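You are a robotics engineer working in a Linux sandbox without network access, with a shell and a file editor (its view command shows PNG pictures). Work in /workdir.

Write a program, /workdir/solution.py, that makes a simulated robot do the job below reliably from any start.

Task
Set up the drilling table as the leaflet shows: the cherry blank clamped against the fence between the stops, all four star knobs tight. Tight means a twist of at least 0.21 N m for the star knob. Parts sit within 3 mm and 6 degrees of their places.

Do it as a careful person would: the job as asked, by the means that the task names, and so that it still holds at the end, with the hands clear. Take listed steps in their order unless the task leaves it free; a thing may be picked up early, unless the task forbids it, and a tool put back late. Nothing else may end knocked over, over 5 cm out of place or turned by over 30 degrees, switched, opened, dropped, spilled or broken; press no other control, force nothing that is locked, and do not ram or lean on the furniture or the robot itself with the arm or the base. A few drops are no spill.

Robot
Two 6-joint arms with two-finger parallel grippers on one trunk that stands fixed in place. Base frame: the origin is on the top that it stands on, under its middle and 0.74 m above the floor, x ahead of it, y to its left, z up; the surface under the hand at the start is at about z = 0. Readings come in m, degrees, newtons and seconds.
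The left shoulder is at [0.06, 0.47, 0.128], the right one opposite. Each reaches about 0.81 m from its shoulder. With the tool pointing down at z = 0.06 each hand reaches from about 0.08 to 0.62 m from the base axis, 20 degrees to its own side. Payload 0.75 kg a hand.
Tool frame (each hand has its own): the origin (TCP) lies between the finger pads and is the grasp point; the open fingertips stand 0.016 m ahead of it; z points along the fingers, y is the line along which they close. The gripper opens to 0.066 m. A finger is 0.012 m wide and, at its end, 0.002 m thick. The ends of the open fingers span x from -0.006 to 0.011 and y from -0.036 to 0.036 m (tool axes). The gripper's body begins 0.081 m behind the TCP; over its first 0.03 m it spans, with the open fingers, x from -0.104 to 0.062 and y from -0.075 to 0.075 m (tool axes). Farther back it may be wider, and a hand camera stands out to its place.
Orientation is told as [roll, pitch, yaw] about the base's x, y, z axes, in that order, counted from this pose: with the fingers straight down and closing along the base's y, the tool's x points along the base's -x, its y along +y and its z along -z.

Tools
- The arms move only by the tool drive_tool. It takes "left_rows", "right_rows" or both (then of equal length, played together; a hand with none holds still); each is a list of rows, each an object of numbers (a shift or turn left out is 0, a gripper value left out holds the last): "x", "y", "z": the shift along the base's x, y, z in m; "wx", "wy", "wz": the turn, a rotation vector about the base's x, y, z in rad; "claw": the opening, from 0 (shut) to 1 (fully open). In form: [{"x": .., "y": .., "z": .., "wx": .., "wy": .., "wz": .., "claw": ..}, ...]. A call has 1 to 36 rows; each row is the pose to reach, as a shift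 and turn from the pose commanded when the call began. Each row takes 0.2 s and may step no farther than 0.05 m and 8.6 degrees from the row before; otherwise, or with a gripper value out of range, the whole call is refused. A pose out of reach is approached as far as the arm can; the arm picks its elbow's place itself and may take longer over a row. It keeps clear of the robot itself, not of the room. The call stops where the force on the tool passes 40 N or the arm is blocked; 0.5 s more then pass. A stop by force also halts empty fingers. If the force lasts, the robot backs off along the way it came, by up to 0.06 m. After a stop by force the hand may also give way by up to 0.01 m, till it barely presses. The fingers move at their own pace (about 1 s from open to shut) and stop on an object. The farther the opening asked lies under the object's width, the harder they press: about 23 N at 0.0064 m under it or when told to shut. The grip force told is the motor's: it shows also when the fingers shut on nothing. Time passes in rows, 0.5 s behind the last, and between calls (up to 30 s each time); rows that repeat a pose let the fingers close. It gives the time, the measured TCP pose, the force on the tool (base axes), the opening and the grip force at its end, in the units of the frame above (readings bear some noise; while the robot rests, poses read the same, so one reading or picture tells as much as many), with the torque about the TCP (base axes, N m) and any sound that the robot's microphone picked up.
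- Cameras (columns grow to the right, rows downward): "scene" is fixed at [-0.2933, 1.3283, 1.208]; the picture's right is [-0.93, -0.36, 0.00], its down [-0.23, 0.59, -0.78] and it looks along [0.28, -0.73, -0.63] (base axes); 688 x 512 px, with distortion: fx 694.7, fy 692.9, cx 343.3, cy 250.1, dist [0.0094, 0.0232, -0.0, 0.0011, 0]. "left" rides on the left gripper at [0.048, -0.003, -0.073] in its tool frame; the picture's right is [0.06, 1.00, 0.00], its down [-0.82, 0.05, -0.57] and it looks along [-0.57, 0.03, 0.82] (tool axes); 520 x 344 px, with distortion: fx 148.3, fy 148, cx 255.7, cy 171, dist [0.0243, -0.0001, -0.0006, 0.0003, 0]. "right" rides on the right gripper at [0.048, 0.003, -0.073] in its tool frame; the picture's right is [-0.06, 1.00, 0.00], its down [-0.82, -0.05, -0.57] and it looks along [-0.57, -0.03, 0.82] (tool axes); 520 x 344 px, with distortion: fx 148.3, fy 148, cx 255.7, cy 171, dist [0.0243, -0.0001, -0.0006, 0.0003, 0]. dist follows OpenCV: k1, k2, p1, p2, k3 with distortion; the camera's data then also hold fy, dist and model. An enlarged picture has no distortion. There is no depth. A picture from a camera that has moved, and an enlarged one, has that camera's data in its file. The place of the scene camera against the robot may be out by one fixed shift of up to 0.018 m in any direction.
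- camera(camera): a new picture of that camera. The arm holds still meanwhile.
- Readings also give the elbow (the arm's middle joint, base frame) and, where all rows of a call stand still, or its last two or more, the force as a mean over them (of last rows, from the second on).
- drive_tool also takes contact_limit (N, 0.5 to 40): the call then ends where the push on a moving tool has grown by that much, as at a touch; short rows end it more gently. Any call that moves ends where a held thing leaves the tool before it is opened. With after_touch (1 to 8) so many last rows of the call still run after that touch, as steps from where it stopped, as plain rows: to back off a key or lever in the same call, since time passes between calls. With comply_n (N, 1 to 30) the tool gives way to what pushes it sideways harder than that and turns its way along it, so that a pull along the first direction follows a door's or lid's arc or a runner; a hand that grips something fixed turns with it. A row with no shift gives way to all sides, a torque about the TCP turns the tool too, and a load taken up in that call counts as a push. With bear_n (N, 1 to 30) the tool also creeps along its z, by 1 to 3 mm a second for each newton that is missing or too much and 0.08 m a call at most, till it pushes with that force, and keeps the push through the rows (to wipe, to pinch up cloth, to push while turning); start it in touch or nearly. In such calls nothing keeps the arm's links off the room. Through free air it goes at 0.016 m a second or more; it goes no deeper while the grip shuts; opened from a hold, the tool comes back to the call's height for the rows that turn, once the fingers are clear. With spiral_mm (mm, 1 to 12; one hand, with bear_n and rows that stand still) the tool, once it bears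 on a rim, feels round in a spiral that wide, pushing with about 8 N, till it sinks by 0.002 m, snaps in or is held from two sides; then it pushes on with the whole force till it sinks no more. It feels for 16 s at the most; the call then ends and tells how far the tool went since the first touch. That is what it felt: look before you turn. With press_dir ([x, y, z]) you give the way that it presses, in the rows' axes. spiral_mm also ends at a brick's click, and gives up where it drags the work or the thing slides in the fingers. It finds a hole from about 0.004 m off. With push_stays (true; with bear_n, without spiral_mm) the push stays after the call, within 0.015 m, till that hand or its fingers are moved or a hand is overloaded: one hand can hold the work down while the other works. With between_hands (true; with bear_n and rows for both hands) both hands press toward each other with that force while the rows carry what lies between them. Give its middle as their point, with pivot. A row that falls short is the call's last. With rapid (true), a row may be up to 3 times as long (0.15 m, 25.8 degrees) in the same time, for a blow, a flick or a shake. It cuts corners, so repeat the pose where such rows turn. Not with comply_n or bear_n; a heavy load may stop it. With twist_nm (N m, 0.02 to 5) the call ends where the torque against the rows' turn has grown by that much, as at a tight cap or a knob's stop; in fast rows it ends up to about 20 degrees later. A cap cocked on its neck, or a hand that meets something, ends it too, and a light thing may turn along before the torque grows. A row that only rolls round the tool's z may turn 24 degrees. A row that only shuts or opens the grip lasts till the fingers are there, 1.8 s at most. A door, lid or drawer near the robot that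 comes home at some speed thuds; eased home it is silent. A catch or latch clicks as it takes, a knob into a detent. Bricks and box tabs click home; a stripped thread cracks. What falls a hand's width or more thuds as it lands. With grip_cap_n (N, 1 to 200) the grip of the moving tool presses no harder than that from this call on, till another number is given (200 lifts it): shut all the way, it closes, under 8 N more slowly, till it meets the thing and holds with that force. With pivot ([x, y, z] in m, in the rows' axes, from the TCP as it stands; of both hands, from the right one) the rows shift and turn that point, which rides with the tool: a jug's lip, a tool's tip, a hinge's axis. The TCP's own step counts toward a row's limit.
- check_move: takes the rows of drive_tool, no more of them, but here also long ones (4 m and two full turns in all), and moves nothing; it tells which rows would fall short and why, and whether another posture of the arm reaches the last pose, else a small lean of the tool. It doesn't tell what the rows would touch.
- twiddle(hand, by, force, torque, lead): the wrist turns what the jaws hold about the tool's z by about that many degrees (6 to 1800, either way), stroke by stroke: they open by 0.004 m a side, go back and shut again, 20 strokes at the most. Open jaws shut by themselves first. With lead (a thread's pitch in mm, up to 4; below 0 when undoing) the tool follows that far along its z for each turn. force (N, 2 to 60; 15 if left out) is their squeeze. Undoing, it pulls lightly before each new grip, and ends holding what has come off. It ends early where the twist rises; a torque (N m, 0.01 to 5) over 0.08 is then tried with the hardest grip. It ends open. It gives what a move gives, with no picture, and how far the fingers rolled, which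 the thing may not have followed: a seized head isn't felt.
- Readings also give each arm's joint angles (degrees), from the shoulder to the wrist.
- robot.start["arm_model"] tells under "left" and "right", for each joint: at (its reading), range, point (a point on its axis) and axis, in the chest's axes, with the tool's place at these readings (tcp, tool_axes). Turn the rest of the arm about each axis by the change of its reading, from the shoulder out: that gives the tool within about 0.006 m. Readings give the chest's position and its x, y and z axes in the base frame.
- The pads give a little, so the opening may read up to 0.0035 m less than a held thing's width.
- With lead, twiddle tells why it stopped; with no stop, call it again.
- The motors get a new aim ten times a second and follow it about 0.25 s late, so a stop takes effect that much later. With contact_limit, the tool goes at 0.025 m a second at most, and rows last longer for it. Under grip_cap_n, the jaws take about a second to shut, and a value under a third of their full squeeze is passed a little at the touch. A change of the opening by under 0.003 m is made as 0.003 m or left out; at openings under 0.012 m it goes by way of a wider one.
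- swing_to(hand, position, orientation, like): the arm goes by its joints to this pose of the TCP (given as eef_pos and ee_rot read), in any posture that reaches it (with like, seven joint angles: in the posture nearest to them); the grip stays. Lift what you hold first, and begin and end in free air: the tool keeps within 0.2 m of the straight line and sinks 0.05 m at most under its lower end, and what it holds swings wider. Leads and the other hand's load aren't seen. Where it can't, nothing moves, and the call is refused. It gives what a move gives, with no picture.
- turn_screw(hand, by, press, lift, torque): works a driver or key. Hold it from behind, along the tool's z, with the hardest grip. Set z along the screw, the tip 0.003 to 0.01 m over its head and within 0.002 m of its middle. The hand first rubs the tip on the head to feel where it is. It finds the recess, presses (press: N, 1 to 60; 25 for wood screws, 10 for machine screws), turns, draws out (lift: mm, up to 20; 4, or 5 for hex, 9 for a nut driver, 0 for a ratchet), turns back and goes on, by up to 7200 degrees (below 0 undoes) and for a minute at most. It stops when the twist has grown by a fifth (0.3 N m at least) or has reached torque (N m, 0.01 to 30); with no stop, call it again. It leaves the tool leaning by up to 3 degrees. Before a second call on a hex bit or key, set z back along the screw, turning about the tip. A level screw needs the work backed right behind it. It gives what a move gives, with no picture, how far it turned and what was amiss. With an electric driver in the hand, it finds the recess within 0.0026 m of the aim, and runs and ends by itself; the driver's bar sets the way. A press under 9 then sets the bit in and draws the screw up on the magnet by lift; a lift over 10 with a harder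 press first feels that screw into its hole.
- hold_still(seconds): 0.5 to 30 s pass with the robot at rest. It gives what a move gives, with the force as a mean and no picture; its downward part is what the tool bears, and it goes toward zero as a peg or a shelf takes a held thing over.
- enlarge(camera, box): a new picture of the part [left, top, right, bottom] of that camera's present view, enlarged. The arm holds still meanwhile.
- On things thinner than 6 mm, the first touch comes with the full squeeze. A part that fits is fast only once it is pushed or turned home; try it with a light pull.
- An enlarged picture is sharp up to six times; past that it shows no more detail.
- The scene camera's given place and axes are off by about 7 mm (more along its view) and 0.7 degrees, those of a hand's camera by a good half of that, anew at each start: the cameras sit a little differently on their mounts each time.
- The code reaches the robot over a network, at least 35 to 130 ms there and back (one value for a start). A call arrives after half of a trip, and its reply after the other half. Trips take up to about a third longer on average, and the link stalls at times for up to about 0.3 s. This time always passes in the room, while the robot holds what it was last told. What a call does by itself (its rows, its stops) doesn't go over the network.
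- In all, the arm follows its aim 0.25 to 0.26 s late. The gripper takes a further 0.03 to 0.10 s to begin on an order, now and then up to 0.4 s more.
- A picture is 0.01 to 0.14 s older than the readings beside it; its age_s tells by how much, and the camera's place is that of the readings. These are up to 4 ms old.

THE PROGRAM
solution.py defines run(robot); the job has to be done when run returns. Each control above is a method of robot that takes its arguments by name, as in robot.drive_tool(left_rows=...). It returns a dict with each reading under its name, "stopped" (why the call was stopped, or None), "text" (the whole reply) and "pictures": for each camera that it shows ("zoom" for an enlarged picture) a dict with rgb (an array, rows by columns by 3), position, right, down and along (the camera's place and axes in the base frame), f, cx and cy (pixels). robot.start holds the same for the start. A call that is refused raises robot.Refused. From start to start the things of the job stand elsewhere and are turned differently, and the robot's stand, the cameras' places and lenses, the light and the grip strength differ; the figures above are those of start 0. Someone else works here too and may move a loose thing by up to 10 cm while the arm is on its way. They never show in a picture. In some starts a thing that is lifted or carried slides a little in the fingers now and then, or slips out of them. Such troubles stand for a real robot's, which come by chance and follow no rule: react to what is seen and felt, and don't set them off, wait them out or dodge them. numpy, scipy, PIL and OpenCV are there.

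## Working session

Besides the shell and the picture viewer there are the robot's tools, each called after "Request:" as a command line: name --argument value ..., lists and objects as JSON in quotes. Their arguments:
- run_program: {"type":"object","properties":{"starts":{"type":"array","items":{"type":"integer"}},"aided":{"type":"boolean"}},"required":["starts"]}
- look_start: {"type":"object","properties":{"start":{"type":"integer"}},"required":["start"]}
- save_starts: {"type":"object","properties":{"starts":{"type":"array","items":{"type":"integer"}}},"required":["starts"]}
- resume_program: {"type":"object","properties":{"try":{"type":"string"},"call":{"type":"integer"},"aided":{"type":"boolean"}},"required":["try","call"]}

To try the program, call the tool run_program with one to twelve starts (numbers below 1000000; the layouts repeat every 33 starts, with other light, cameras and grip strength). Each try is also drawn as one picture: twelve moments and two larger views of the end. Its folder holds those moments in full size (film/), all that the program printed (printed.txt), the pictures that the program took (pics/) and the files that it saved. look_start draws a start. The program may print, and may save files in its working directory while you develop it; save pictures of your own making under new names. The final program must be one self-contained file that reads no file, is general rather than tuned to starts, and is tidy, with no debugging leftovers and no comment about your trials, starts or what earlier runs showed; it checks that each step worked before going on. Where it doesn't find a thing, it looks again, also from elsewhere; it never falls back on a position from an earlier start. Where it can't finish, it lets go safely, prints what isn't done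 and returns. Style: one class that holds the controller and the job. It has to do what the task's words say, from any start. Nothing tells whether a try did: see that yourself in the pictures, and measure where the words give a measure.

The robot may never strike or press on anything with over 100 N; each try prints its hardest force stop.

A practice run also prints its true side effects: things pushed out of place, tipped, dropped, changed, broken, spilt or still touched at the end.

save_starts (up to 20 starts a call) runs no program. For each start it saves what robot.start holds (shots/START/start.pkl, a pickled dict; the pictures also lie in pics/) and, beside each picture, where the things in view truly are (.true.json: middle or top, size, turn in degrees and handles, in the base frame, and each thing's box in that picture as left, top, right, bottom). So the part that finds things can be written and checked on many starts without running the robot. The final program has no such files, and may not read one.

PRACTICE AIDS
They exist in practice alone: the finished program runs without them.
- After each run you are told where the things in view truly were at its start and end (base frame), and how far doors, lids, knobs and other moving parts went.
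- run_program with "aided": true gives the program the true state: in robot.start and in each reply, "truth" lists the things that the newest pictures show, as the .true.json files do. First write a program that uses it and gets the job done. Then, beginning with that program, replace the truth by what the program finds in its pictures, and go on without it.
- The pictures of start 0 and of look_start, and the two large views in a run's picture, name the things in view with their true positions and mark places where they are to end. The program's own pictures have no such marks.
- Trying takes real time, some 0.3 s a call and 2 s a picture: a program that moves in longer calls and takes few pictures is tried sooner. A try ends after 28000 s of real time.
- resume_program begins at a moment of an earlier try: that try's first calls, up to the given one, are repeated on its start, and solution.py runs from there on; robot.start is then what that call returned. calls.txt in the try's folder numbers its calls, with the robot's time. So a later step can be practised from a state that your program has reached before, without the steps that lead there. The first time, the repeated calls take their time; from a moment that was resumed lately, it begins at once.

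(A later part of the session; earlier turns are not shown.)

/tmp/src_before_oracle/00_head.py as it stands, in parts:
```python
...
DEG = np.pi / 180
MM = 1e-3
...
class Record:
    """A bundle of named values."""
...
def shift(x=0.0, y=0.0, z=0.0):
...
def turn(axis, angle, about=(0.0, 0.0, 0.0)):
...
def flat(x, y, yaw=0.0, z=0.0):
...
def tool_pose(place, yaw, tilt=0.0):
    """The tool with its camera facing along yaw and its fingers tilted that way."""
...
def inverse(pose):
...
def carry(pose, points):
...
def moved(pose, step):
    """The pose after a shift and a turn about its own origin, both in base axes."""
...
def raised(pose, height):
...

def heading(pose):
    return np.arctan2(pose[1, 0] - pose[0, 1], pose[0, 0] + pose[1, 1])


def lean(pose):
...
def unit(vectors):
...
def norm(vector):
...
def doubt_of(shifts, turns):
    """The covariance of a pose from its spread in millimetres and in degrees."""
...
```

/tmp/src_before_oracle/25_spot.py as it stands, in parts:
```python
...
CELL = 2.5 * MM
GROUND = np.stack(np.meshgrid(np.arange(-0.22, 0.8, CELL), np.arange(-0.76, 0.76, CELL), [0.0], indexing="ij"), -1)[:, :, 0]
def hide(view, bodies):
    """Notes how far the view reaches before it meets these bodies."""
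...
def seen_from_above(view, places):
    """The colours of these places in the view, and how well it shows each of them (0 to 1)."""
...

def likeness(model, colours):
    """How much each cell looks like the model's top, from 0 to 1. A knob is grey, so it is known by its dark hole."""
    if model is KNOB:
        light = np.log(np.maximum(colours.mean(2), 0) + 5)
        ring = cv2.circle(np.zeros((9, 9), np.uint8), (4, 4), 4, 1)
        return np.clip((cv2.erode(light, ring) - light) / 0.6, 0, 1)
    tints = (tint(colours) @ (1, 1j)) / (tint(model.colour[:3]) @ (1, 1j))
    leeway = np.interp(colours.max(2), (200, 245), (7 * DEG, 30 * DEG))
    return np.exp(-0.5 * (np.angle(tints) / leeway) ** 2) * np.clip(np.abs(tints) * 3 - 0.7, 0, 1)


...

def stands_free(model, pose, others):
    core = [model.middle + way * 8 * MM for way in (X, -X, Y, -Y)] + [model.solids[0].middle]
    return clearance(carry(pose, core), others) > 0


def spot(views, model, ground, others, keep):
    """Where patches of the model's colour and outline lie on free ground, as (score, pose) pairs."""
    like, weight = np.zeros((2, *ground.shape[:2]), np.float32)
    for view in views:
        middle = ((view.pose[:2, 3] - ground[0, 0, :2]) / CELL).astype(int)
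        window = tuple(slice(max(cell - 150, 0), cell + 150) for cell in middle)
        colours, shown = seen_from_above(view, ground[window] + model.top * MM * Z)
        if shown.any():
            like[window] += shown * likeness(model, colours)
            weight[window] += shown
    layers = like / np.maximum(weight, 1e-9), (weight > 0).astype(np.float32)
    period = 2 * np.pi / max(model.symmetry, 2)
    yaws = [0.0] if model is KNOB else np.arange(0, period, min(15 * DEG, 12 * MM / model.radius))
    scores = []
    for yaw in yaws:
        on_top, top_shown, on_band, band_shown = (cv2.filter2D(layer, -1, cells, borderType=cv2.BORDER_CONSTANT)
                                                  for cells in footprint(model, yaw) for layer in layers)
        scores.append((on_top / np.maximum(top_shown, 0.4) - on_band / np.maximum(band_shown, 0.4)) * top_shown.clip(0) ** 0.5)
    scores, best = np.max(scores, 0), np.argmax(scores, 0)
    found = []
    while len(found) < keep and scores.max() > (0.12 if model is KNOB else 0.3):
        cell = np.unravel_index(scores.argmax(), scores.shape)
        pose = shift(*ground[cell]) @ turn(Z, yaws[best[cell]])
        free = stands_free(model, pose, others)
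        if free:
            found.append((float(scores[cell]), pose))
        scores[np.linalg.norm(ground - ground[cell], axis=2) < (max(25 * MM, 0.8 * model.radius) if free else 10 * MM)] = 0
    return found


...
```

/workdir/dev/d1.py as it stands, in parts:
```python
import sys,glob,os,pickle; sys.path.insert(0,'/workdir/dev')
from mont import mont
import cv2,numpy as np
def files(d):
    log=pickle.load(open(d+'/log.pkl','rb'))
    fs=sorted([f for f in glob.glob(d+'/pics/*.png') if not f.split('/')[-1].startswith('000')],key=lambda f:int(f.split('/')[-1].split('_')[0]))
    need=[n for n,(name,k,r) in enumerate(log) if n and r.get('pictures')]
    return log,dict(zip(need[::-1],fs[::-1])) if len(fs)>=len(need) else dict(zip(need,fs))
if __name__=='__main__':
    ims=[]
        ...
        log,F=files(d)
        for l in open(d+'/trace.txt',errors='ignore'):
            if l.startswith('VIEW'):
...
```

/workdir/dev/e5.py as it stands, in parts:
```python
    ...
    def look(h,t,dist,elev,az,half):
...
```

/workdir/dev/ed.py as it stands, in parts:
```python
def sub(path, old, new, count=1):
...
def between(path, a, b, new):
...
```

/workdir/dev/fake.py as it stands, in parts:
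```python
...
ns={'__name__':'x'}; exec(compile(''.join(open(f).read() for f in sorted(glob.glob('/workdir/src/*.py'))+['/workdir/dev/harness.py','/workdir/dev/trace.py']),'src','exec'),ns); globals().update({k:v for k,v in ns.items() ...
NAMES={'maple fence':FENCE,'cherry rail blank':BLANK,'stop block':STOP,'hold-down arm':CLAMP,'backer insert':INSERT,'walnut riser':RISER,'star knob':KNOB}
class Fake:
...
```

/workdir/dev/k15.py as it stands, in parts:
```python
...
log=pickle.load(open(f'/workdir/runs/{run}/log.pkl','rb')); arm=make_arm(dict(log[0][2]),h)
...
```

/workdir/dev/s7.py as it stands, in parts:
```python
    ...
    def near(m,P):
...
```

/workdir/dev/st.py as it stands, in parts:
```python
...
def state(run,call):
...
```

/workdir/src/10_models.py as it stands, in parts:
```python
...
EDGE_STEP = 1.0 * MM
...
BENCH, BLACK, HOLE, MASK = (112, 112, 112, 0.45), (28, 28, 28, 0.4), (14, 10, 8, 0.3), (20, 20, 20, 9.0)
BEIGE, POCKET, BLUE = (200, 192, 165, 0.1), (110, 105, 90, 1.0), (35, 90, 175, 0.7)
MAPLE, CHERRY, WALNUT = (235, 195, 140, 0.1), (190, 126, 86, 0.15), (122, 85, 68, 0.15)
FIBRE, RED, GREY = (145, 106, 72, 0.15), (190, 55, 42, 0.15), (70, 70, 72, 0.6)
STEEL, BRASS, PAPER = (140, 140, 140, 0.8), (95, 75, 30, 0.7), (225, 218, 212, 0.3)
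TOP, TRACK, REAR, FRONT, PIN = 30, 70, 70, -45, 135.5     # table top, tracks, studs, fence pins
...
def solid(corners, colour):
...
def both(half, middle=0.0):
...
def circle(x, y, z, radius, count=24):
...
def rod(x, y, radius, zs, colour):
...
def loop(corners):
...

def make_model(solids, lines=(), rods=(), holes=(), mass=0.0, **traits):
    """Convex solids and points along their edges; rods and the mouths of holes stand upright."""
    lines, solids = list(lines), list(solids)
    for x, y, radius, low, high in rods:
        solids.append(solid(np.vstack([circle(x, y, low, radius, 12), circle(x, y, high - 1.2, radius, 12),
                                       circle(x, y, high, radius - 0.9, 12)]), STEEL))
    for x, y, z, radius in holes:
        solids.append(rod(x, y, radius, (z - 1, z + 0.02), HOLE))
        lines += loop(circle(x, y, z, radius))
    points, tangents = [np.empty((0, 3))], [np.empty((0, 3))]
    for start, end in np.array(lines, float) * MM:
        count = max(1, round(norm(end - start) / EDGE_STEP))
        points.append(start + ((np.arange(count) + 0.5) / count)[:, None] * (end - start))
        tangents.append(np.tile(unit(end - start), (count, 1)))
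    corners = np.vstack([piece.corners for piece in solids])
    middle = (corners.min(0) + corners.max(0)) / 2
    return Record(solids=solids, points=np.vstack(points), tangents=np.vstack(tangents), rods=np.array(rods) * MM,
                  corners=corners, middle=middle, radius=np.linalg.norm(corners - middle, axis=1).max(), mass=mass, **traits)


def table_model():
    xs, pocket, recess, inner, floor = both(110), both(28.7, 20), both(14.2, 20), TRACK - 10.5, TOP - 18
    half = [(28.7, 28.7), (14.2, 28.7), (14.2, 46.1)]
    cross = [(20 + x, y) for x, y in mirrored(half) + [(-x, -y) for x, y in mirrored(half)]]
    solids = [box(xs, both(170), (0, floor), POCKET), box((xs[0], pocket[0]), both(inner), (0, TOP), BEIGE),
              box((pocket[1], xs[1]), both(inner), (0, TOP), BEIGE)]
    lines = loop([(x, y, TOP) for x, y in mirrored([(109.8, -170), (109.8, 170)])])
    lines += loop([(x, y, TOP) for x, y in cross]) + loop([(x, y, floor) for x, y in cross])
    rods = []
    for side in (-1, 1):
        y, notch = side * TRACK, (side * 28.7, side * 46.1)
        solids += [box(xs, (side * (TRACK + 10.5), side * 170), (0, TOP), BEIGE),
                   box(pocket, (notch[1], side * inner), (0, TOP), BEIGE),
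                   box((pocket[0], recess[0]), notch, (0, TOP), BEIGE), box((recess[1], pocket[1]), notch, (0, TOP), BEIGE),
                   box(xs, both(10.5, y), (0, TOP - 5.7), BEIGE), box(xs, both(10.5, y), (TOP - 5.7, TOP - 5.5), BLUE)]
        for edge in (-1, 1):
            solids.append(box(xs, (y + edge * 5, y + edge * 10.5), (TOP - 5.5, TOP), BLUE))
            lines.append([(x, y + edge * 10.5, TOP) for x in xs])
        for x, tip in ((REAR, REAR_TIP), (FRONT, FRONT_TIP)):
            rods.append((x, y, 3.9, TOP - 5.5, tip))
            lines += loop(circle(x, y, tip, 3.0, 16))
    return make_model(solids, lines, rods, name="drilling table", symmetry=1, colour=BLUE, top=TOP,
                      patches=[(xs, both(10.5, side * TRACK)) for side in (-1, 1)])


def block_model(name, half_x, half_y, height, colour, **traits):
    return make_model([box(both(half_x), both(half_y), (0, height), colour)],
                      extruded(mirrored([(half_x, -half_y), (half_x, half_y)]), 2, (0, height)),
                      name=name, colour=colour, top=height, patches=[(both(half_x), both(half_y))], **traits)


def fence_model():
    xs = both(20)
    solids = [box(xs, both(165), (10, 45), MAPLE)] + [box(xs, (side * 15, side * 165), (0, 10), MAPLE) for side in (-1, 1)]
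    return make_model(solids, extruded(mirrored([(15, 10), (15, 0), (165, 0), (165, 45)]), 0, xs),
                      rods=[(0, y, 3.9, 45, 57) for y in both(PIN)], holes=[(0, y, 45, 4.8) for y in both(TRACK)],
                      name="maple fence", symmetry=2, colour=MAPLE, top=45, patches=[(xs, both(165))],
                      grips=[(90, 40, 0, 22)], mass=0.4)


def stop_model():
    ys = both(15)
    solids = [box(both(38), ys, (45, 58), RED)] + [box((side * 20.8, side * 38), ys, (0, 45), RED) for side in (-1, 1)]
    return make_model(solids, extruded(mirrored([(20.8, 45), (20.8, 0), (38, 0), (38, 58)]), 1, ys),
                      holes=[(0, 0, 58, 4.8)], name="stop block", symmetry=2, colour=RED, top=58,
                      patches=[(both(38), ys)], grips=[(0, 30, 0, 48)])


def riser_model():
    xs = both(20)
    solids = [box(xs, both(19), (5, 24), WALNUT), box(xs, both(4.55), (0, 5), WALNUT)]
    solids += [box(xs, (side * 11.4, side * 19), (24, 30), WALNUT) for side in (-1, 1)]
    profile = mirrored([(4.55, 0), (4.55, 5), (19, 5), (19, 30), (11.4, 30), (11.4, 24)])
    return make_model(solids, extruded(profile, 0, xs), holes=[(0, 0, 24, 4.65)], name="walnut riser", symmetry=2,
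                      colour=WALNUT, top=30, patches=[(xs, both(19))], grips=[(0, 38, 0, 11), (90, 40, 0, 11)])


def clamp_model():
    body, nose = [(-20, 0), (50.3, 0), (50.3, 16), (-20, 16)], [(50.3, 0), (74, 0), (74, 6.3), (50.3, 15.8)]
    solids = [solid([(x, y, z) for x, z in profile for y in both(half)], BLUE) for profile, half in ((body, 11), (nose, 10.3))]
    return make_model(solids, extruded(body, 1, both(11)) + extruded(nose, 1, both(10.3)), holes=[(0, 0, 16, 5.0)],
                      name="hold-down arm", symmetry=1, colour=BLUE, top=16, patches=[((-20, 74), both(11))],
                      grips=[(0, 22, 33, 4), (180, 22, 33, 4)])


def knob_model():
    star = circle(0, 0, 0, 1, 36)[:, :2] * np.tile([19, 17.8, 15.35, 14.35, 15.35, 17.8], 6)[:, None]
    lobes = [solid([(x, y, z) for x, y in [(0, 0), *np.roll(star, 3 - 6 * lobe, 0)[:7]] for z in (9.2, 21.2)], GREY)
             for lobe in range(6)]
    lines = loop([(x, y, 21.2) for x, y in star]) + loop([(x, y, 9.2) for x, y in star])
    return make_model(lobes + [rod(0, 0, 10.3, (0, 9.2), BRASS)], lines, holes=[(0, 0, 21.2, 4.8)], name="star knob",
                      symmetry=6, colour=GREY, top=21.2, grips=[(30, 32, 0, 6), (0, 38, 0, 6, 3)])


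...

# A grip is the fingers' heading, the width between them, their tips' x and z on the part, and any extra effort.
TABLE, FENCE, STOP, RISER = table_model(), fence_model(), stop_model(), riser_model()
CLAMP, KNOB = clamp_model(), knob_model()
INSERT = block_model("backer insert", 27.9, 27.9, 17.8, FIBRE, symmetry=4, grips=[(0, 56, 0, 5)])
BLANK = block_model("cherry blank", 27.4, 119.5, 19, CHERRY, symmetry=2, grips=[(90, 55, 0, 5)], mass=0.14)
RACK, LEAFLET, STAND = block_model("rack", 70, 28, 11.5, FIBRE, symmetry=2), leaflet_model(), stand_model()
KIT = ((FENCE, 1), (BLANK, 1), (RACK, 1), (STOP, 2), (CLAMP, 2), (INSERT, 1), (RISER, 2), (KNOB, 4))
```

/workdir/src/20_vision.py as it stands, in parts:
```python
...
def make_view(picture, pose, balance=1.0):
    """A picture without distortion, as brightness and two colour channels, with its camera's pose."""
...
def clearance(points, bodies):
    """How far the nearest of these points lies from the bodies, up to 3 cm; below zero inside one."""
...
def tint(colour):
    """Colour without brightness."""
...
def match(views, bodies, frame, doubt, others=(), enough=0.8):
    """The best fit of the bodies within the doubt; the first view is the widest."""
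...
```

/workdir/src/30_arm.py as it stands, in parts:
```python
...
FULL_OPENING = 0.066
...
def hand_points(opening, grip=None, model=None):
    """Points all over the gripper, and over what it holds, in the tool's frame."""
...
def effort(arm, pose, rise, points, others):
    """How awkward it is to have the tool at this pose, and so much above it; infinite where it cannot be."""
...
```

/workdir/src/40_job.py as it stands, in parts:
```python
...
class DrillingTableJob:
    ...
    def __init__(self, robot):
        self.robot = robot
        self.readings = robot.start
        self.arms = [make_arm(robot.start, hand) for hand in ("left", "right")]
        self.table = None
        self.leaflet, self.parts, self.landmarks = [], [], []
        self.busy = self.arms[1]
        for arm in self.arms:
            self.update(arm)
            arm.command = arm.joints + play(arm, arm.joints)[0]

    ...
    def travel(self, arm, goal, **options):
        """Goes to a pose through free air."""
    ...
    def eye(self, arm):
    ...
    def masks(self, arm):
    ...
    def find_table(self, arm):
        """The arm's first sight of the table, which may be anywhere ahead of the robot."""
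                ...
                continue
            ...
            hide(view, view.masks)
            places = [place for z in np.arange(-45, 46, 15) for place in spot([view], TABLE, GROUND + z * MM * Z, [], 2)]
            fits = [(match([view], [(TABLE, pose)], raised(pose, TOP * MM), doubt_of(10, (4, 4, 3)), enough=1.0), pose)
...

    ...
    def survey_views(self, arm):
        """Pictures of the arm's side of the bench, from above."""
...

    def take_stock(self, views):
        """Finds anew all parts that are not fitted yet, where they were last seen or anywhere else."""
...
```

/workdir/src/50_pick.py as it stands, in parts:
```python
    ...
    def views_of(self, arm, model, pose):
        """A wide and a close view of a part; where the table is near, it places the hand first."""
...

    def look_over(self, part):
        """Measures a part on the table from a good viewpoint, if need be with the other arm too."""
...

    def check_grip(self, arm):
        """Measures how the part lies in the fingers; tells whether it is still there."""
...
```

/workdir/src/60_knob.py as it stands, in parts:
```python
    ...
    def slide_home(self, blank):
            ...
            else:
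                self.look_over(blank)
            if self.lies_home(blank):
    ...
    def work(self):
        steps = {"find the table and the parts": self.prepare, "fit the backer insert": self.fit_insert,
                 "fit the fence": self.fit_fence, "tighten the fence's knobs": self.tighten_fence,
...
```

View /workdir/v/m1.png

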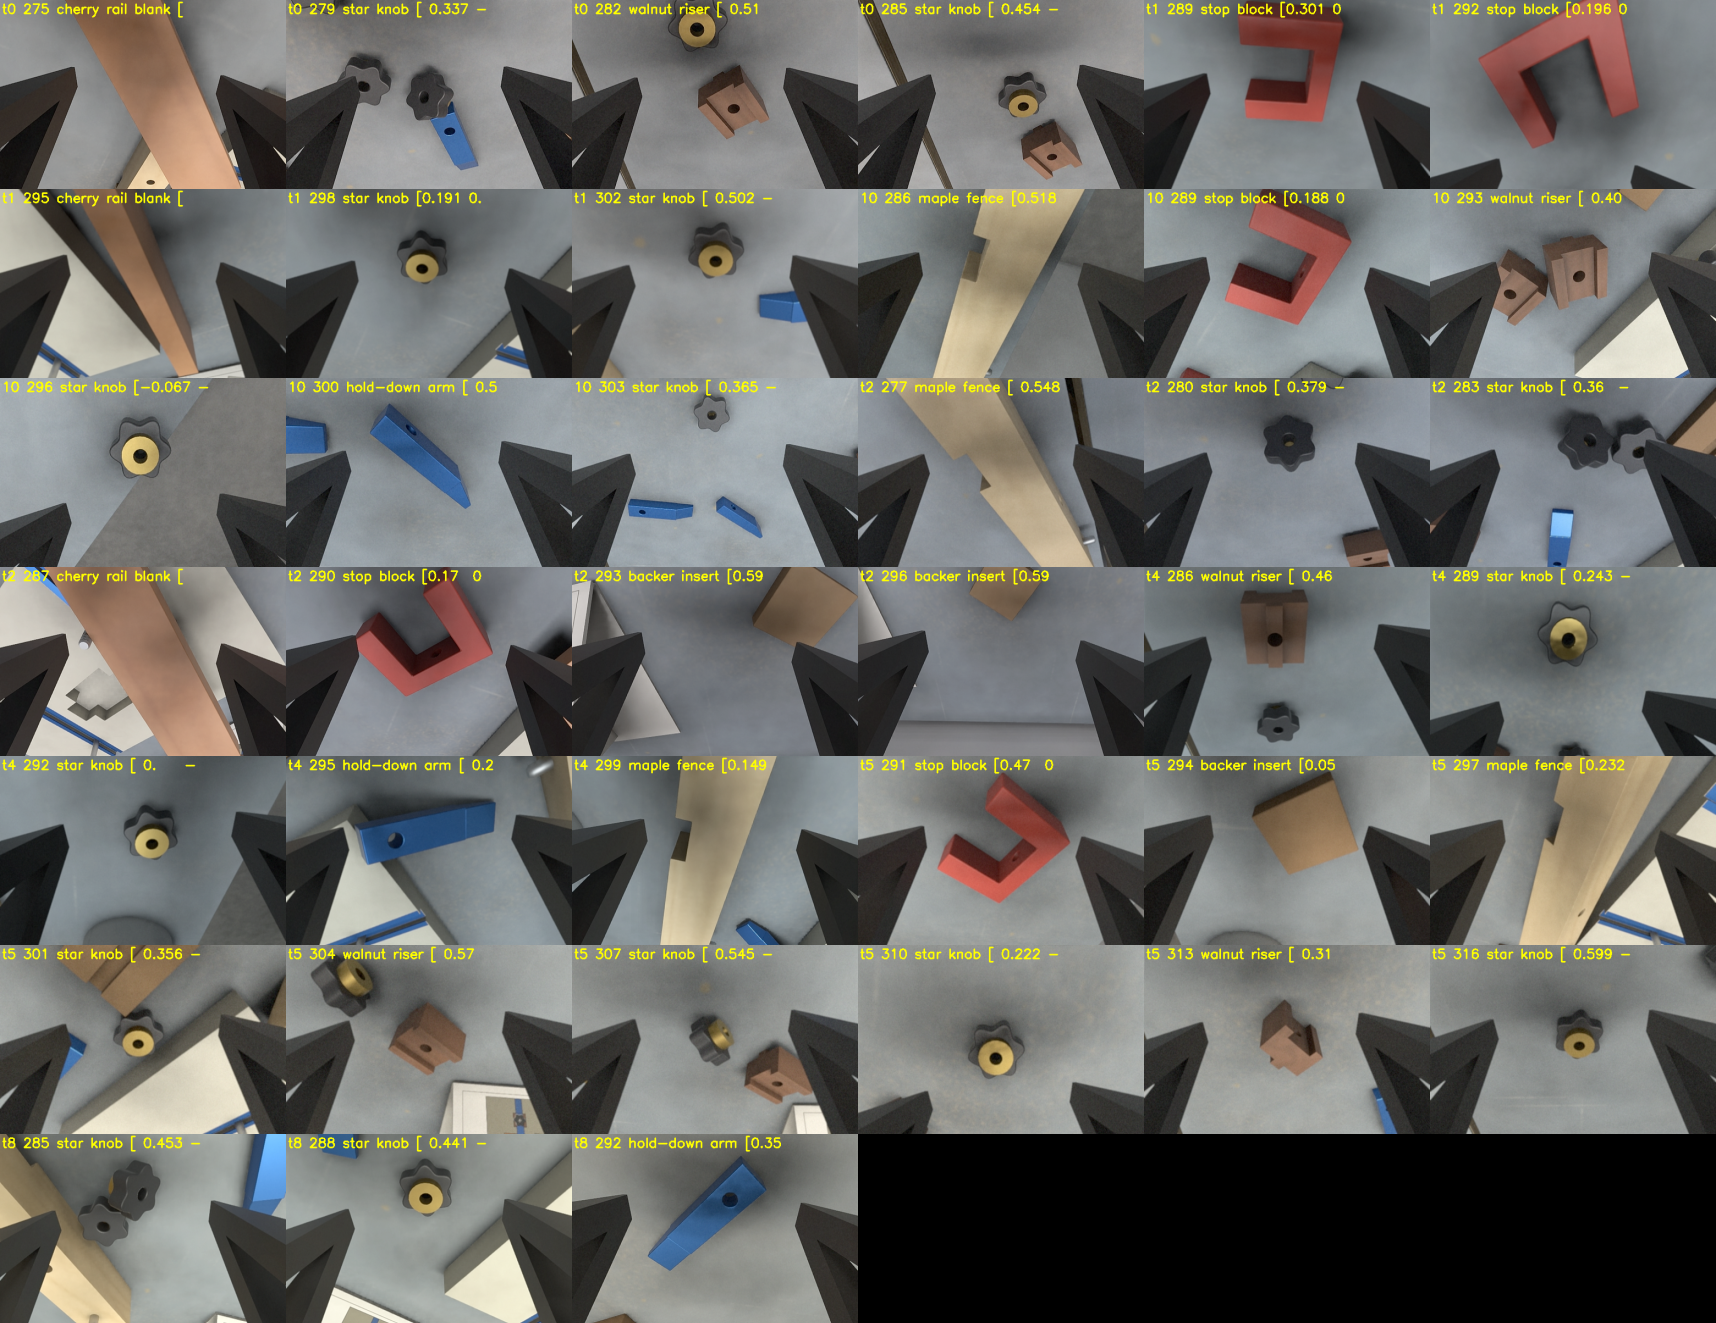

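```bash
cd /workdir && cp -r src /tmp/src_before_topple && cp -r src dev/src_030 && cat > /tmp/e.py <<'E'
import sys; sys.path.insert(0,'/workdir/dev')
from ed import *
F='10_models.py'
between(F,'def make_model(','def table_model','''def make_model(solids, lines=(), rods=(), holes=(), mass=0.0, top=0.0, grips=(), topples=(), **traits):
    """Convex solids, points along their edges, and the ways in which the thing can lie.

    Rods and holes stand upright. topples lists, from the best to the worst, the other ways to lie: the axis and
    the angle that the thing is tipped by, and the grips that it then offers. A grip is the fingers' heading, the
    width between them, their tips' x from the thing's middle and their height, and any extra effort.
    """
    lines, solids = list(lines), list(solids)
    for x, y, radius, low, high in rods:
        solids.append(solid(np.vstack([circle(x, y, low, radius, 12), circle(x, y, high - 1.2, radius, 12),
                                       circle(x, y, high, radius - 0.9, 12)]), STEEL))
    for x, y, radius, low, high in holes:
        solids.append(rod(x, y, radius, (low - 0.02, high + 0.02), HOLE))
        lines += loop(circle(x, y, low, radius)) + loop(circle(x, y, high, radius))
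    points, tangents = [np.empty((0, 3))], [np.empty((0, 3))]
    for start, end in np.array(lines, float) * MM:
        count = max(1, round(norm(end - start) / EDGE_STEP))
        points.append(start + ((np.arange(count) + 0.5) / count)[:, None] * (end - start))
        tangents.append(np.tile(unit(end - start), (count, 1)))
    corners = np.vstack([piece.corners for piece in solids])
    middle = (corners.min(0) + corners.max(0)) / 2
    lyings = [Record(pose=shift(*-middle[:2]), top=top, grips=grips)]
    for axis, angle, *offered in topples:
        pose = turn(axis, angle * DEG) @ shift(*-middle)
        heights = carry(pose, corners)[:, 2]
        lyings.append(Record(pose=raised(pose, -heights.min()), top=np.ptp(heights) / MM, grips=offered))
    return Record(solids=solids, points=np.vstack(points), tangents=np.vstack(tangents), rods=np.array(rods) * MM,
                  corners=corners, middle=middle, radius=np.linalg.norm(corners - middle, axis=1).max(),
                  mass=mass, top=top, lyings=lyings, **traits)


''')
sub(F,''' colour=BLUE, top=TOP,
                      patches=[(xs, both(10.5, side * TRACK)) for side in (-1, 1)])''',''' colour=BLUE, top=TOP)''')
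sub(F,' top=height, patches=[(both(half_x), both(half_y))], **traits)',' top=height, **traits)')
sub(F,'''holes=[(0, y, 45, 4.8) for y in both(TRACK)],
                      name="maple fence", symmetry=2, colour=MAPLE, top=45, patches=[(xs, both(165))],
                      grips=[(90, 40, 0, 22)], mass=0.4)''','''holes=[(0, y, 4.8, 0, 45) for y in both(TRACK)],
                      name="maple fence", symmetry=2, colour=MAPLE, top=45, mass=0.4, grips=[(90, 40, 0, 22)],
                      topples=[(Y, 32), (Y, 90, (90, 35, -1, 24))])''')
sub(F,'''holes=[(0, 0, 58, 4.8)], name="stop block", symmetry=2, colour=RED, top=58,
                      patches=[(both(38), ys)], grips=[(0, 30, 0, 48)])''','''holes=[(0, 0, 4.8, 45, 58)], name="stop block", symmetry=2, colour=RED, top=58, grips=[(0, 30, 0, 48)],
                      topples=[(Y, 90), (X, 90, (0, 58, 29, 9), (0, 58, -29, 9)), (X, 180, (0, 30, 29, 34))])''')
sub(F,'''holes=[(0, 0, 24, 4.65)], name="walnut riser", symmetry=2,
                      colour=WALNUT, top=30, patches=[(xs, both(19))], grips=[(0, 38, 0, 11), (90, 40, 0, 11)])''','''holes=[(0, 0, 4.65, 0, 24)], name="walnut riser", symmetry=2,
                      colour=WALNUT, top=30, grips=[(0, 38, 0, 11), (90, 40, 0, 11)],
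                      topples=[(Y, 90), (X, 90), (X, 180, (0, 38, 0, 6), (90, 40, 0, 6))])''')
sub(F,'''holes=[(0, 0, 16, 5.0)],
                      name="hold-down arm", symmetry=1, colour=BLUE, top=16, patches=[((-20, 74), both(11))],
                      grips=[(0, 22, 33, 4), (180, 22, 33, 4)])''','''holes=[(0, 0, 5.0, 0, 16)],
                      name="hold-down arm", symmetry=1, colour=BLUE, top=16, grips=[(0, 22, 6, 4), (180, 22, 6, 4)],
                      topples=[(Y, -90), (X, 90, (0, 16, 0, 6), (180, 16, 0, 6)), (X, -90, (0, 16, 0, 6), (180, 16, 0, 6)),
                               (X, 180, (0, 22, 0, 3), (180, 22, 0, 3))])''')
sub(F,'''    lines = loop([(x, y, 21.2) for x, y in star]) + loop([(x, y, 9.2) for x, y in star])
''','''    lines = loop([(x, y, 21.2) for x, y in star]) + loop([(x, y, 9.2) for x, y in star]) + loop(circle(0, 0, 0, 10.3))
''')
sub(F,'''holes=[(0, 0, 21.2, 4.8)], name="star knob",
                      symmetry=6, colour=GREY, top=21.2, grips=[(30, 32, 0, 6), (0, 38, 0, 6, 3)])''','''holes=[(0, 0, 4.8, 0, 21.2)], name="star knob",
                      symmetry=6, colour=GREY, top=21.2, grips=[(30, 32, 0, 6), (0, 38, 0, 6, 3)],
                      topples=[(X, 54), (X, 90), (X, 180, (90, 38, 0, 2))])''')
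sub(F,"# A grip is the fingers' heading, the width between them, their tips' x and z on the part, and any extra effort.\n","")
sub(F,'symmetry=4, grips=[(0, 56, 0, 5)])','symmetry=4, grips=[(0, 56, 0, 5)], topples=[(X, 90)])')
sub(F,'''symmetry=2, grips=[(90, 55, 0, 5)], mass=0.14)''','''symmetry=2, mass=0.14, grips=[(90, 55, 0, 5)],
                    topples=[(Y, 50), (Y, 90, (90, 19, 0, 38))])''')
sub('00_head.py','''def heading(pose):''','''def slid(pose, x, y, yaw=0.0):
    """The pose after a level shift and a turn about the vertical through its own origin."""
    return moved(pose, np.array([x, y, 0, 0, 0, yaw]))


def heading(pose):''')
F='25_spot.py'
between(F,'def likeness(','def stands_free','''def likeness(colour, colours):
    """How much each cell has this colour's hue, from 0 to 1."""
    tints = (tint(colours) @ (1, 1j)) / (tint(colour[:3]) @ (1, 1j))
    leeway = np.interp(colours.max(2), (200, 245), (7 * DEG, 30 * DEG))
    return np.exp(-0.5 * (np.angle(tints) / leeway) ** 2) * np.clip(np.abs(tints) * 3 - 0.7, 0, 1)


def knob_likeness(colours, level):
    """A knob is as grey as the bench, so a level one is known by its dark hole, and a tilted one by shade and brass."""
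    light = np.log(np.maximum(colours.mean(2), 0) + 5)
    if level:
        return np.clip((cv2.erode(light, cv2.circle(np.zeros((9, 9), np.uint8), (4, 4), 4, 1)) - light) / 0.6, 0, 1)
    around = cv2.morphologyEx(light, cv2.MORPH_CLOSE, np.ones((21, 21), np.uint8))
    return np.maximum(np.clip((around - light) / 0.5 - 0.4, 0, 1), likeness(BRASS, colours))


def footprint(model, pose):
    """The cells that show the model's colour from above, and those of a band around them."""
    reach = int(model.radius / CELL) + 8
    free = np.ones((2 * reach + 1, 2 * reach + 1), np.uint8)
    for piece in model.solids:
        if piece.colour is model.colour:
            cells = np.round(carry(pose, piece.corners)[:, 1::-1] / CELL + reach).astype(np.int32)
            cv2.fillConvexPoly(free, cv2.convexHull(cells), 0)
    outside = cv2.distanceTransform(free, cv2.DIST_L2, 3) * CELL
    top = outside == 0
    if model is KNOB and abs(pose[2, 2]) > 0.9:
        top = np.hypot(*np.indices(free.shape) - reach) * CELL < 4 * MM
    return [(mask / mask.sum()).astype(np.float32) for mask in (top, np.abs(outside - 8.5 * MM) < 5 * MM)]


''')
between(F,'def spot(',None,'''def spot(views, model, lying, ground, others, keep):
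    """Where patches of the model's colour and outline lie on free ground, as (score, pose) pairs."""
    level = abs(lying.pose[2, 2]) > 0.9
    like, weight = np.zeros((2, *ground.shape[:2]), np.float32)
    for view in views:
        middle = ((view.pose[:2, 3] - ground[0, 0, :2]) / CELL).astype(int)
        window = tuple(slice(max(cell - 150, 0), cell + 150) for cell in middle)
        colours, shown = seen_from_above(view, ground[window] + lying.top * MM * Z)
        if shown.any():
            like[window] += shown * (knob_likeness(colours, level) if model is KNOB else likeness(model.colour, colours))
            weight[window] += shown
    layers = like / np.maximum(weight, 1e-9), (weight > 0).astype(np.float32)
    period = 2 * np.pi / (max(model.symmetry, 2) if level else 1)
    yaws = [0.0] if model is KNOB else np.arange(0, period, min(15 * DEG, 12 * MM / model.radius))
    poses, scores = [turn(Z, yaw) @ lying.pose for yaw in yaws], []
    for pose in poses:
        on_top, top_shown, on_band, band_shown = (cv2.filter2D(layer, -1, cells, borderType=cv2.BORDER_CONSTANT)
                                                  for cells in footprint(model, pose) for layer in layers)
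        scores.append((on_top / np.maximum(top_shown, 0.4) - on_band / np.maximum(band_shown, 0.4)) * top_shown.clip(0) ** 0.5)
    scores, best = np.max(scores, 0), np.argmax(scores, 0)
    found = []
    while len(found) < keep and scores.max() > (0.12 if model is KNOB and level else 0.3):
        cell = np.unravel_index(scores.argmax(), scores.shape)
        pose = shift(*ground[cell]) @ poses[best[cell]]
        free = stands_free(model, pose, others)
        if free:
            found.append((float(scores[cell]), pose))
        scores[np.linalg.norm(ground - ground[cell], axis=2) < (max(25 * MM, 0.8 * model.radius) if free else 10 * MM)] = 0
    return found


def toppled(pose):
    return lean(pose) > 28 * DEG


def ways_to_lie(model, pose):
    """The poses that share this one's outline but differ in their edges."""
    middle = carry(pose, model.middle)
    if model is RISER and not toppled(pose):     # it may rest on its tongue alone, or on an edge as well
        upright = [flat(*middle[:2], heading(pose) + yaw, pose[2, 3]) for yaw in (0, np.pi / 2)]
        return [pose] + [each @ turn(X, tilt * DEG, model.middle) for each in upright for tilt in (0, -20, 20)]
    step = 45 if model is KNOB else 90 if model is RISER else 180
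    span = 180 if model.symmetry > 1 and abs(pose[2, 2]) > 0.9 else 360
    return [turn(Z, yaw * DEG, middle) @ pose for yaw in range(0, span, step)]


def identify(views, model, pose, doubt, others):
    """The way of lying that fits the views best, as a fit that also holds the pose."""
    fits = []
    for each in ways_to_lie(model, pose):
        fits.append(match(views, [(model, each)], shift(*carry(each, model.middle)), doubt, others))
        fits[-1].pose = fits[-1].move @ each
    return max(fits, key=lambda fit: fit.share)


def best_views(views, model, pose):
    """The views in the order of how much they show of a thing, and from how near."""
    corners = carry(pose, model.corners[::len(model.corners) // 40 + 1])[None]
    corners[..., 2] = corners[..., 2].max()
    return sorted(views, key=lambda view: -np.mean(seen_from_above(view, corners)[1] ** 0.1))
''')
sub('40_job.py','spot([view], TABLE, GROUND + z * MM * Z, [], 2)]','spot([view], TABLE, TABLE.lyings[0], GROUND + z * MM * Z, [], 2)]')
E
python3 /tmp/e.py; ls dev/s*.py dev/k1[0-5].py; cat dev/k15.py | head -50
```

```text
dev/k10.py
dev/k11.py
dev/k12.py
dev/k13.py
dev/k14.py
dev/k15.py
dev/s1.py
dev/s2.py
dev/s3.py
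dev/s4.py
dev/s5.py
dev/s6.py
dev/s7.py
dev/s8.py
dev/s9.py
dev/st.py
dev/state.py
from new import *
np.set_printoptions(linewidth=200,suppress=True,precision=2)
run,h,lo,hi=sys.argv[1],sys.argv[2],int(sys.argv[3]),int(sys.argv[4])
log=pickle.load(open(f'/workdir/runs/{run}/log.pkl','rb')); arm=make_arm(dict(log[0][2]),h)
for i,(name,k,r) in enumerate(log):
    if lo<=i<=hi and h+'_force' in r and ('twist_nm' in k or len(sys.argv)>5):
        q=np.radians(np.array(r[h+'_joint angles'])[MOVING]); p,J=forward(arm,q)
        print(i,k.get('twist_nm'),'tau',J.T@np.r_[r[h+'_force'],r[h+'_moment']],'op',r[h+'_grip_width'],r['stopped'],r.get('heard'))
if len(sys.argv)>6: print(log[hi][2]['text'])
```

```bash
cd /workdir && cat > /tmp/e.py <<'E'
import sys; sys.path.insert(0,'/workdir/dev')
from ed import *
F='40_job.py'
between(F,'    def take_stock(self',None,'''    def ground(self):
        """The places of the bench and of the table's top."""
        ground = GROUND.copy()
        ground[np.all(np.abs(carry(inverse(self.table), GROUND)[..., :2]) < TABLE.corners.max(0)[:2], -1), 2] = TOP * MM
        return ground

    def sightings(self, views, model, lyings, keep, former):
        """The poses in which the views seem to show parts of this kind, the likeliest first."""
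        others, found = self.things(), []
        places = [place for lying in lyings for place in spot(views, model, lying, self.ground(), others + [(STAND, np.eye(4))], keep)]
        for score, pose in places + [(0.2, part.pose) for part in former if part.model is model]:
            fits = [identify([view], model, pose, doubt_of((4, 4, 2), (1, 1, 5)), others) for view in best_views(views, model, pose)[:2]]
            fit = max(fits, key=lambda each: each.share * (each.count > 12))
            if fit.share > (0.6 if len(lyings) == 1 else 0.3):
                found.append((fit.share + score / 2, fit.pose))
        return [pose for _, pose in sorted(found, key=lambda pair: -pair[0])]

    def take_stock(self, views):
        """Finds anew all parts that are not fitted yet. Those of a kind that may have fallen over get a close look."""
        former = [part for part in self.parts if not part.fitted]
        self.parts = [part for part in self.parts if part.fitted]
        for view in views:
            hide(view, view.masks + self.things())
        for model, number in sorted(KIT, key=lambda pair: pair[0].name in self.upset):
            missing, upset, tried = number - sum(part.model is model for part in self.parts), model.name in self.upset, []
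            for pose in self.sightings(views, model, model.lyings[:None if upset else 1], missing + 4, former) if missing else []:
                known = [(part.model, part.pose) for part in self.parts if part.model is model or not part.fitted]
                part = Record(model=model, pose=pose, fitted=model is RACK)
                if missing and len(tried) < 8 and stands_free(model, pose, known + tried):
                    tried.append((model, pose))
                    if not upset or self.look_over(part, self.recognise):
                        self.parts.append(part)
                        missing -= 1
                        for view in views:
                            hide(view, [(model, part.pose)])

    def survey(self):
        arms = sorted(self.arms, key=lambda arm: arm is not self.busy)
        self.take_stock([view for arm in arms for view in self.survey_views(arm)])
''')
sub(F,'''        self.leaflet, self.parts, self.landmarks = [], [], []
''','''        self.leaflet, self.parts, self.landmarks = [], [], []
        self.upset = set()     # the names of the parts that may have fallen over
''')
F='50_pick.py'
between(F,'    def look_over(self','    def check_grip(','''    def recognise(self, arm, part):
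        """Finds from close by how a part lies that may have fallen over; tells whether it is there."""
        model, others, ground = part.model, self.things(part), self.ground()
        views = self.views_of(arm, model, part.pose)
        hide(views[0], views[0].masks + others)
        middle, reach = carry(part.pose, model.middle), int(model.radius / CELL) + 24
        cell = ((middle - ground[0, 0]) / CELL).astype(int)
        ground = ground[max(cell[0] - reach, 0):cell[0] + reach, max(cell[1] - reach, 0):cell[1] + reach]
        poses = [pose for lying in model.lyings for _, pose in spot(views[:1], model, lying, ground, others, 2)
                 if norm((carry(pose, model.middle) - middle)[:2]) < 15 * MM + model.radius / 2]
        fits = [identify(views, model, pose, doubt_of((4, 4, spread), (spread, spread, 6)), others)
                for pose in [part.pose] + poses for spread in (2, 9)]
        fit = max(fits, key=lambda each: each.share)
        if fit.share > 0.55:
            part.pose = fit.pose
        return fit.share > 0.55

    def look_over(self, part, look):
        """Looks at a part from above, if need be from several sides; tells whether that found it."""
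        middle, points = carry(part.pose, part.model.middle), hand_points(FULL_OPENING)
        others, stations = self.things() + [(STAND, np.eye(4))], []
        for arm in self.arms:
            bearing = np.arctan2(*(middle - arm.shoulder)[1::-1])
            for yaw in bearing + np.array([0, -60, 60]) * DEG:
                ways = []
                for back, tilt, height in product((0.03, 0.08), (5, 25, -20), (0.075, 0.1, 0.13)):
                    tool = tool_pose(carry(flat(*middle[:2], yaw, middle[2]), (-back, 0, height)), yaw, tilt * DEG)
                    if clearance(carry(tool, points), others) > 15 * MM:
                        ways.append((effort(arm, tool, 0, points, others) + 40 * (height + back) + 2 * (arm is not self.busy), arm, tool))
                stations += sorted(ways, key=lambda way: way[0])[:1]
        stations = sorted((way for way in stations if way[0] < np.inf), key=lambda way: way[0])
        return any(self.travel(arm, tool, opening=FULL_OPENING) and look(arm, part) for _, arm, tool in stations[:2])

''')
sub('00_head.py','import cv2\n','from itertools import product\n\nimport cv2\n')
sub('60_knob.py','self.look_over(blank)','self.look_over(blank, self.examine)',5)
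E
python3 /tmp/e.py; cat > dev/d2.py <<'E'
# offline test of the recognition of toppled parts on the drop runs
import sys; sys.path.insert(0,'/workdir/dev')
from st import *
from d1 import files
from mont import mont
from replay import drawer
import time
NAMES={'maple fence':FENCE,'cherry rail blank':BLANK,'stop block':STOP,'hold-down arm':CLAMP,'backer insert':INSERT,'walnut riser':RISER,'star knob':KNOB}
def old_state(run,call):
    job=state(run,call); job.upset=set(); return job
def view_at(run,log,F,call,wide=None):
    job=old_state(run,call-1); name,k,r=log[call]; c=list(r['pictures'])[0]; arm=job.arms[k['camera']=='right']
    pic=dict(r['pictures'][c],rgb=cv2.imread(F[call])[:,:,::-1].copy())
    v=make_view(pic,job.eye(arm) if wide is None else wide.pose,arm.balance); v.masks=job.masks(arm); return v
def truth(log,n0):
    things={}
    for _,_,r in log[n0:]:
        tr=r.get('truth') or []
        for t in (tr if isinstance(tr,list) else [x for v in tr.values() for x in v]):
            if t['name'] in NAMES and not any(norm(np.subtract(t['centre'],c))<.004 for _,c in things): things[t['name'],tuple(t['centre'])]=t
    return list(things.values())
def load(run):
    d='/workdir/runs/'+run; log,F=files(d); L=open(d+'/trace.txt',errors='ignore').read().split('\n')
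    n0,n1=[int(l.split()[1]) for l in L if l.startswith(('SURVEY','CLOSE'))]
    return log,F,n0,n1,[int(l.split()[1]) for l in L if l.startswith('VIEW')]
if __name__=='__main__':
  for run in sys.argv[1:]:
    log,F,n0,n1,closes=load(run)
    views=[view_at(run,log,F,n) for n in range(n0+1,n1+1) if log[n][0]=='camera']
    job=old_state(run,n1); job.parts=[p for p in job.parts if p.fitted]; T_=truth(log,n0+2)
    for v in views: hide(v,v.masks+job.things())
    for model,number in KIT:
        if model is RACK: continue
        t=time.time(); S=job.sightings(views,model,model.lyings,number+4,[]); kept=[]
        for p in S:
            if stands_free(model,p,[(model,q) for q in kept]): kept.append(p)
        s=''
        for tt in T_:
            if NAMES[tt['name']] is model:
                ds=[norm((carry(p,model.middle)-tt['centre'])[:2]) for p in kept]; i=int(np.argmin(ds)) if ds else -1
                s+=' [%d/%d '%(tt['tilt'],tt['centre'][2]*1000)+('#%d d%.0f tilt %.0f]'%(i,ds[i]/MM,lean(kept[i])/DEG) if ds and ds[i]<.03 else 'MISSED %s]'%tt['centre'])
        print(run[9:],model.name,len(kept),'%.0fs'%(time.time()-t),s,flush=True)
E
(python3 dev/d2.py 031_start0 031_start1 031_start2 031_start4 > /tmp/a.txt 2>&1 & python3 dev/d2.py 031_start5 031_start8 031_start10 > /tmp/b.txt 2>&1; wait); cat /tmp/a.txt /tmp/b.txt | cut -c1-200
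```

```text
0 maple fence 1 14s  [0/29 #0 d22 tilt 1]
0 cherry blank 5 13s  [16/43 #0 d4 tilt 0]
0 stop block 5 8s  [0/29 #2 d10 tilt 90] [0/29 #4 d11 tilt 90]
0 hold-down arm 11 15s  [0/8 #8 d12 tilt 88] [0/8 #0 d15 tilt 1]
0 backer insert 7 3s  [0/9 #0 d16 tilt 0]
0 walnut riser 9 18s  [0/15 #0 d27 tilt 0] [0/45 #1 d12 tilt 1]
0 star knob 20 20s  [0/11 #1 d22 tilt 1] [54/15 #10 d22 tilt 53] [180/11 #2 d25 tilt 180] [0/11 #0 d21 tilt 0]
1 maple fence 3 13s  [0/29 #0 d10 tilt 1]
1 cherry blank 4 12s  [90/28 #0 d8 tilt 84]
1 stop block 5 9s  [90/15 #1 d8 tilt 90] [90/15 #0 d8 tilt 90]
1 hold-down arm 8 15s  [0/8 #2 d9 tilt 1] [0/8 #1 d9 tilt 1]
1 backer insert 7 3s  [0/9 #0 d8 tilt 1]
1 walnut riser 6 18s  [0/15 #0 d10 tilt 0] [0/15 #1 d10 tilt 0]
1 star knob 18 20s  [0/11 #3 d11 tilt 0] [180/11 MISSED [0.191, 0.173, 0.011]] [180/11 MISSED [0.502, -0.308, 0.011]] [0/11 #0 d10 tilt 1]
2 maple fence 1 11s  [90/20 #0 d6 tilt 90]
2 cherry blank 5 12s  [18/68 #1 d7 tilt 2]
2 stop block 8 9s  [90/15 #5 d6 tilt 1] [0/29 #0 d11 tilt 0]
2 hold-down arm 9 15s  [0/38 #1 d9 tilt 0] [0/8 #0 d8 tilt 1]
2 backer insert 9 3s  [0/9 #0 d11 tilt 0]
2 walnut riser 5 14s  [0/15 #1 d8 tilt 1] [0/15 #0 d9 tilt 0]
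2 star knob 15 19s  [0/11 #0 d7 tilt 0] [54/15 #2 d8 tilt 54] [54/15 #8 d8 tilt 54] [0/11 #1 d10 tilt 0]
4 maple fence 2 12s  [90/20 #0 d3 tilt 90]
4 cherry blank 3 11s  [0/10 #0 d5 tilt 0]
4 stop block 4 8s  [0/29 #0 d1 tilt 1] [0/29 #1 d7 tilt 0]
4 hold-down arm 10 15s  [0/8 #2 d11 tilt 0] [154/19 #5 d5 tilt 96]
4 backer insert 9 3s  [0/9 #4 d2 tilt 90]
4 walnut riser 5 16s  [0/15 #0 d12 tilt 0] [180/15 #1 d13 tilt 180]
4 star knob 17 19s  [180/11 MISSED [0.0, -0.147, 0.011]] [180/11 #2 d13 tilt 54] [0/11 #0 d13 tilt 0] [0/11 #1 d11 tilt 0]
5 maple fence 1 12s  [47/34 #0 d12 tilt 33]
5 cherry blank 5 13s  [0/10 #0 d11 tilt 3]
5 stop block 7 10s  [90/15 #4 d10 tilt 1] [0/29 #5 d10 tilt 90]
5 hold-down arm 9 15s  [0/8 #4 d11 tilt 85] [0/8 #3 d14 tilt 0]
5 backer insert 8 4s  [180/9 #0 d12 tilt 0]
5 walnut riser 6 18s  [90/20 #0 d15 tilt 90] [19/15 #1 d15 tilt 19]
5 star knob 19 21s  [180/11 #6 d14 tilt 180] [180/11 #2 d9 tilt 54] [180/11 #14 d11 tilt 0] [90/17 #9 d23 tilt 55]
8 maple fence 1 12s  [0/29 #0 d20 tilt 0]
8 cherry blank 4 12s  [0/40 #1 d2 tilt 52]
8 stop block 4 8s  [0/29 #1 d4 tilt 1] [0/29 #0 d9 tilt 0]
8 hold-down arm 11 15s  [180/8 #6 d4 tilt 89] [0/8 #8 d9 tilt 90]
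8 backer insert 9 4s  [0/9 #8 d9 tilt 90]
8 walnut riser 7 17s  [0/15 #1 d6 tilt 0] [0/15 #0 d13 tilt 1]
8 star knob 17 19s  [0/11 #1 d16 tilt 0] [47/15 #8 d20 tilt 54] [180/11 #3 d14 tilt 0] [0/11 #0 d19 tilt 0]
10 maple fence 1 10s  [90/20 #0 d10 tilt 89]
10 cherry blank 6 12s  [0/40 #0 d25 tilt 1]
10 stop block 6 8s  [0/29 #0 d2 tilt 0] [90/15 #1 d5 tilt 90]
10 hold-down arm 11 15s  [90/11 #0 d7 tilt 92] [0/8 #1 d8 tilt 1]
10 backer insert 7 3s  [0/9 #0 d7 tilt 0]
10 walnut riser 7 17s  [0/15 #0 d4 tilt 0] [19/15 #1 d4 tilt 20]
10 star knob 18 19s  [180/11 #3 d8 tilt 179] [0/11 #0 d7 tilt 0] [0/41 #2 d1 tilt 0] [0/11 #1 d6 tilt 0]
```

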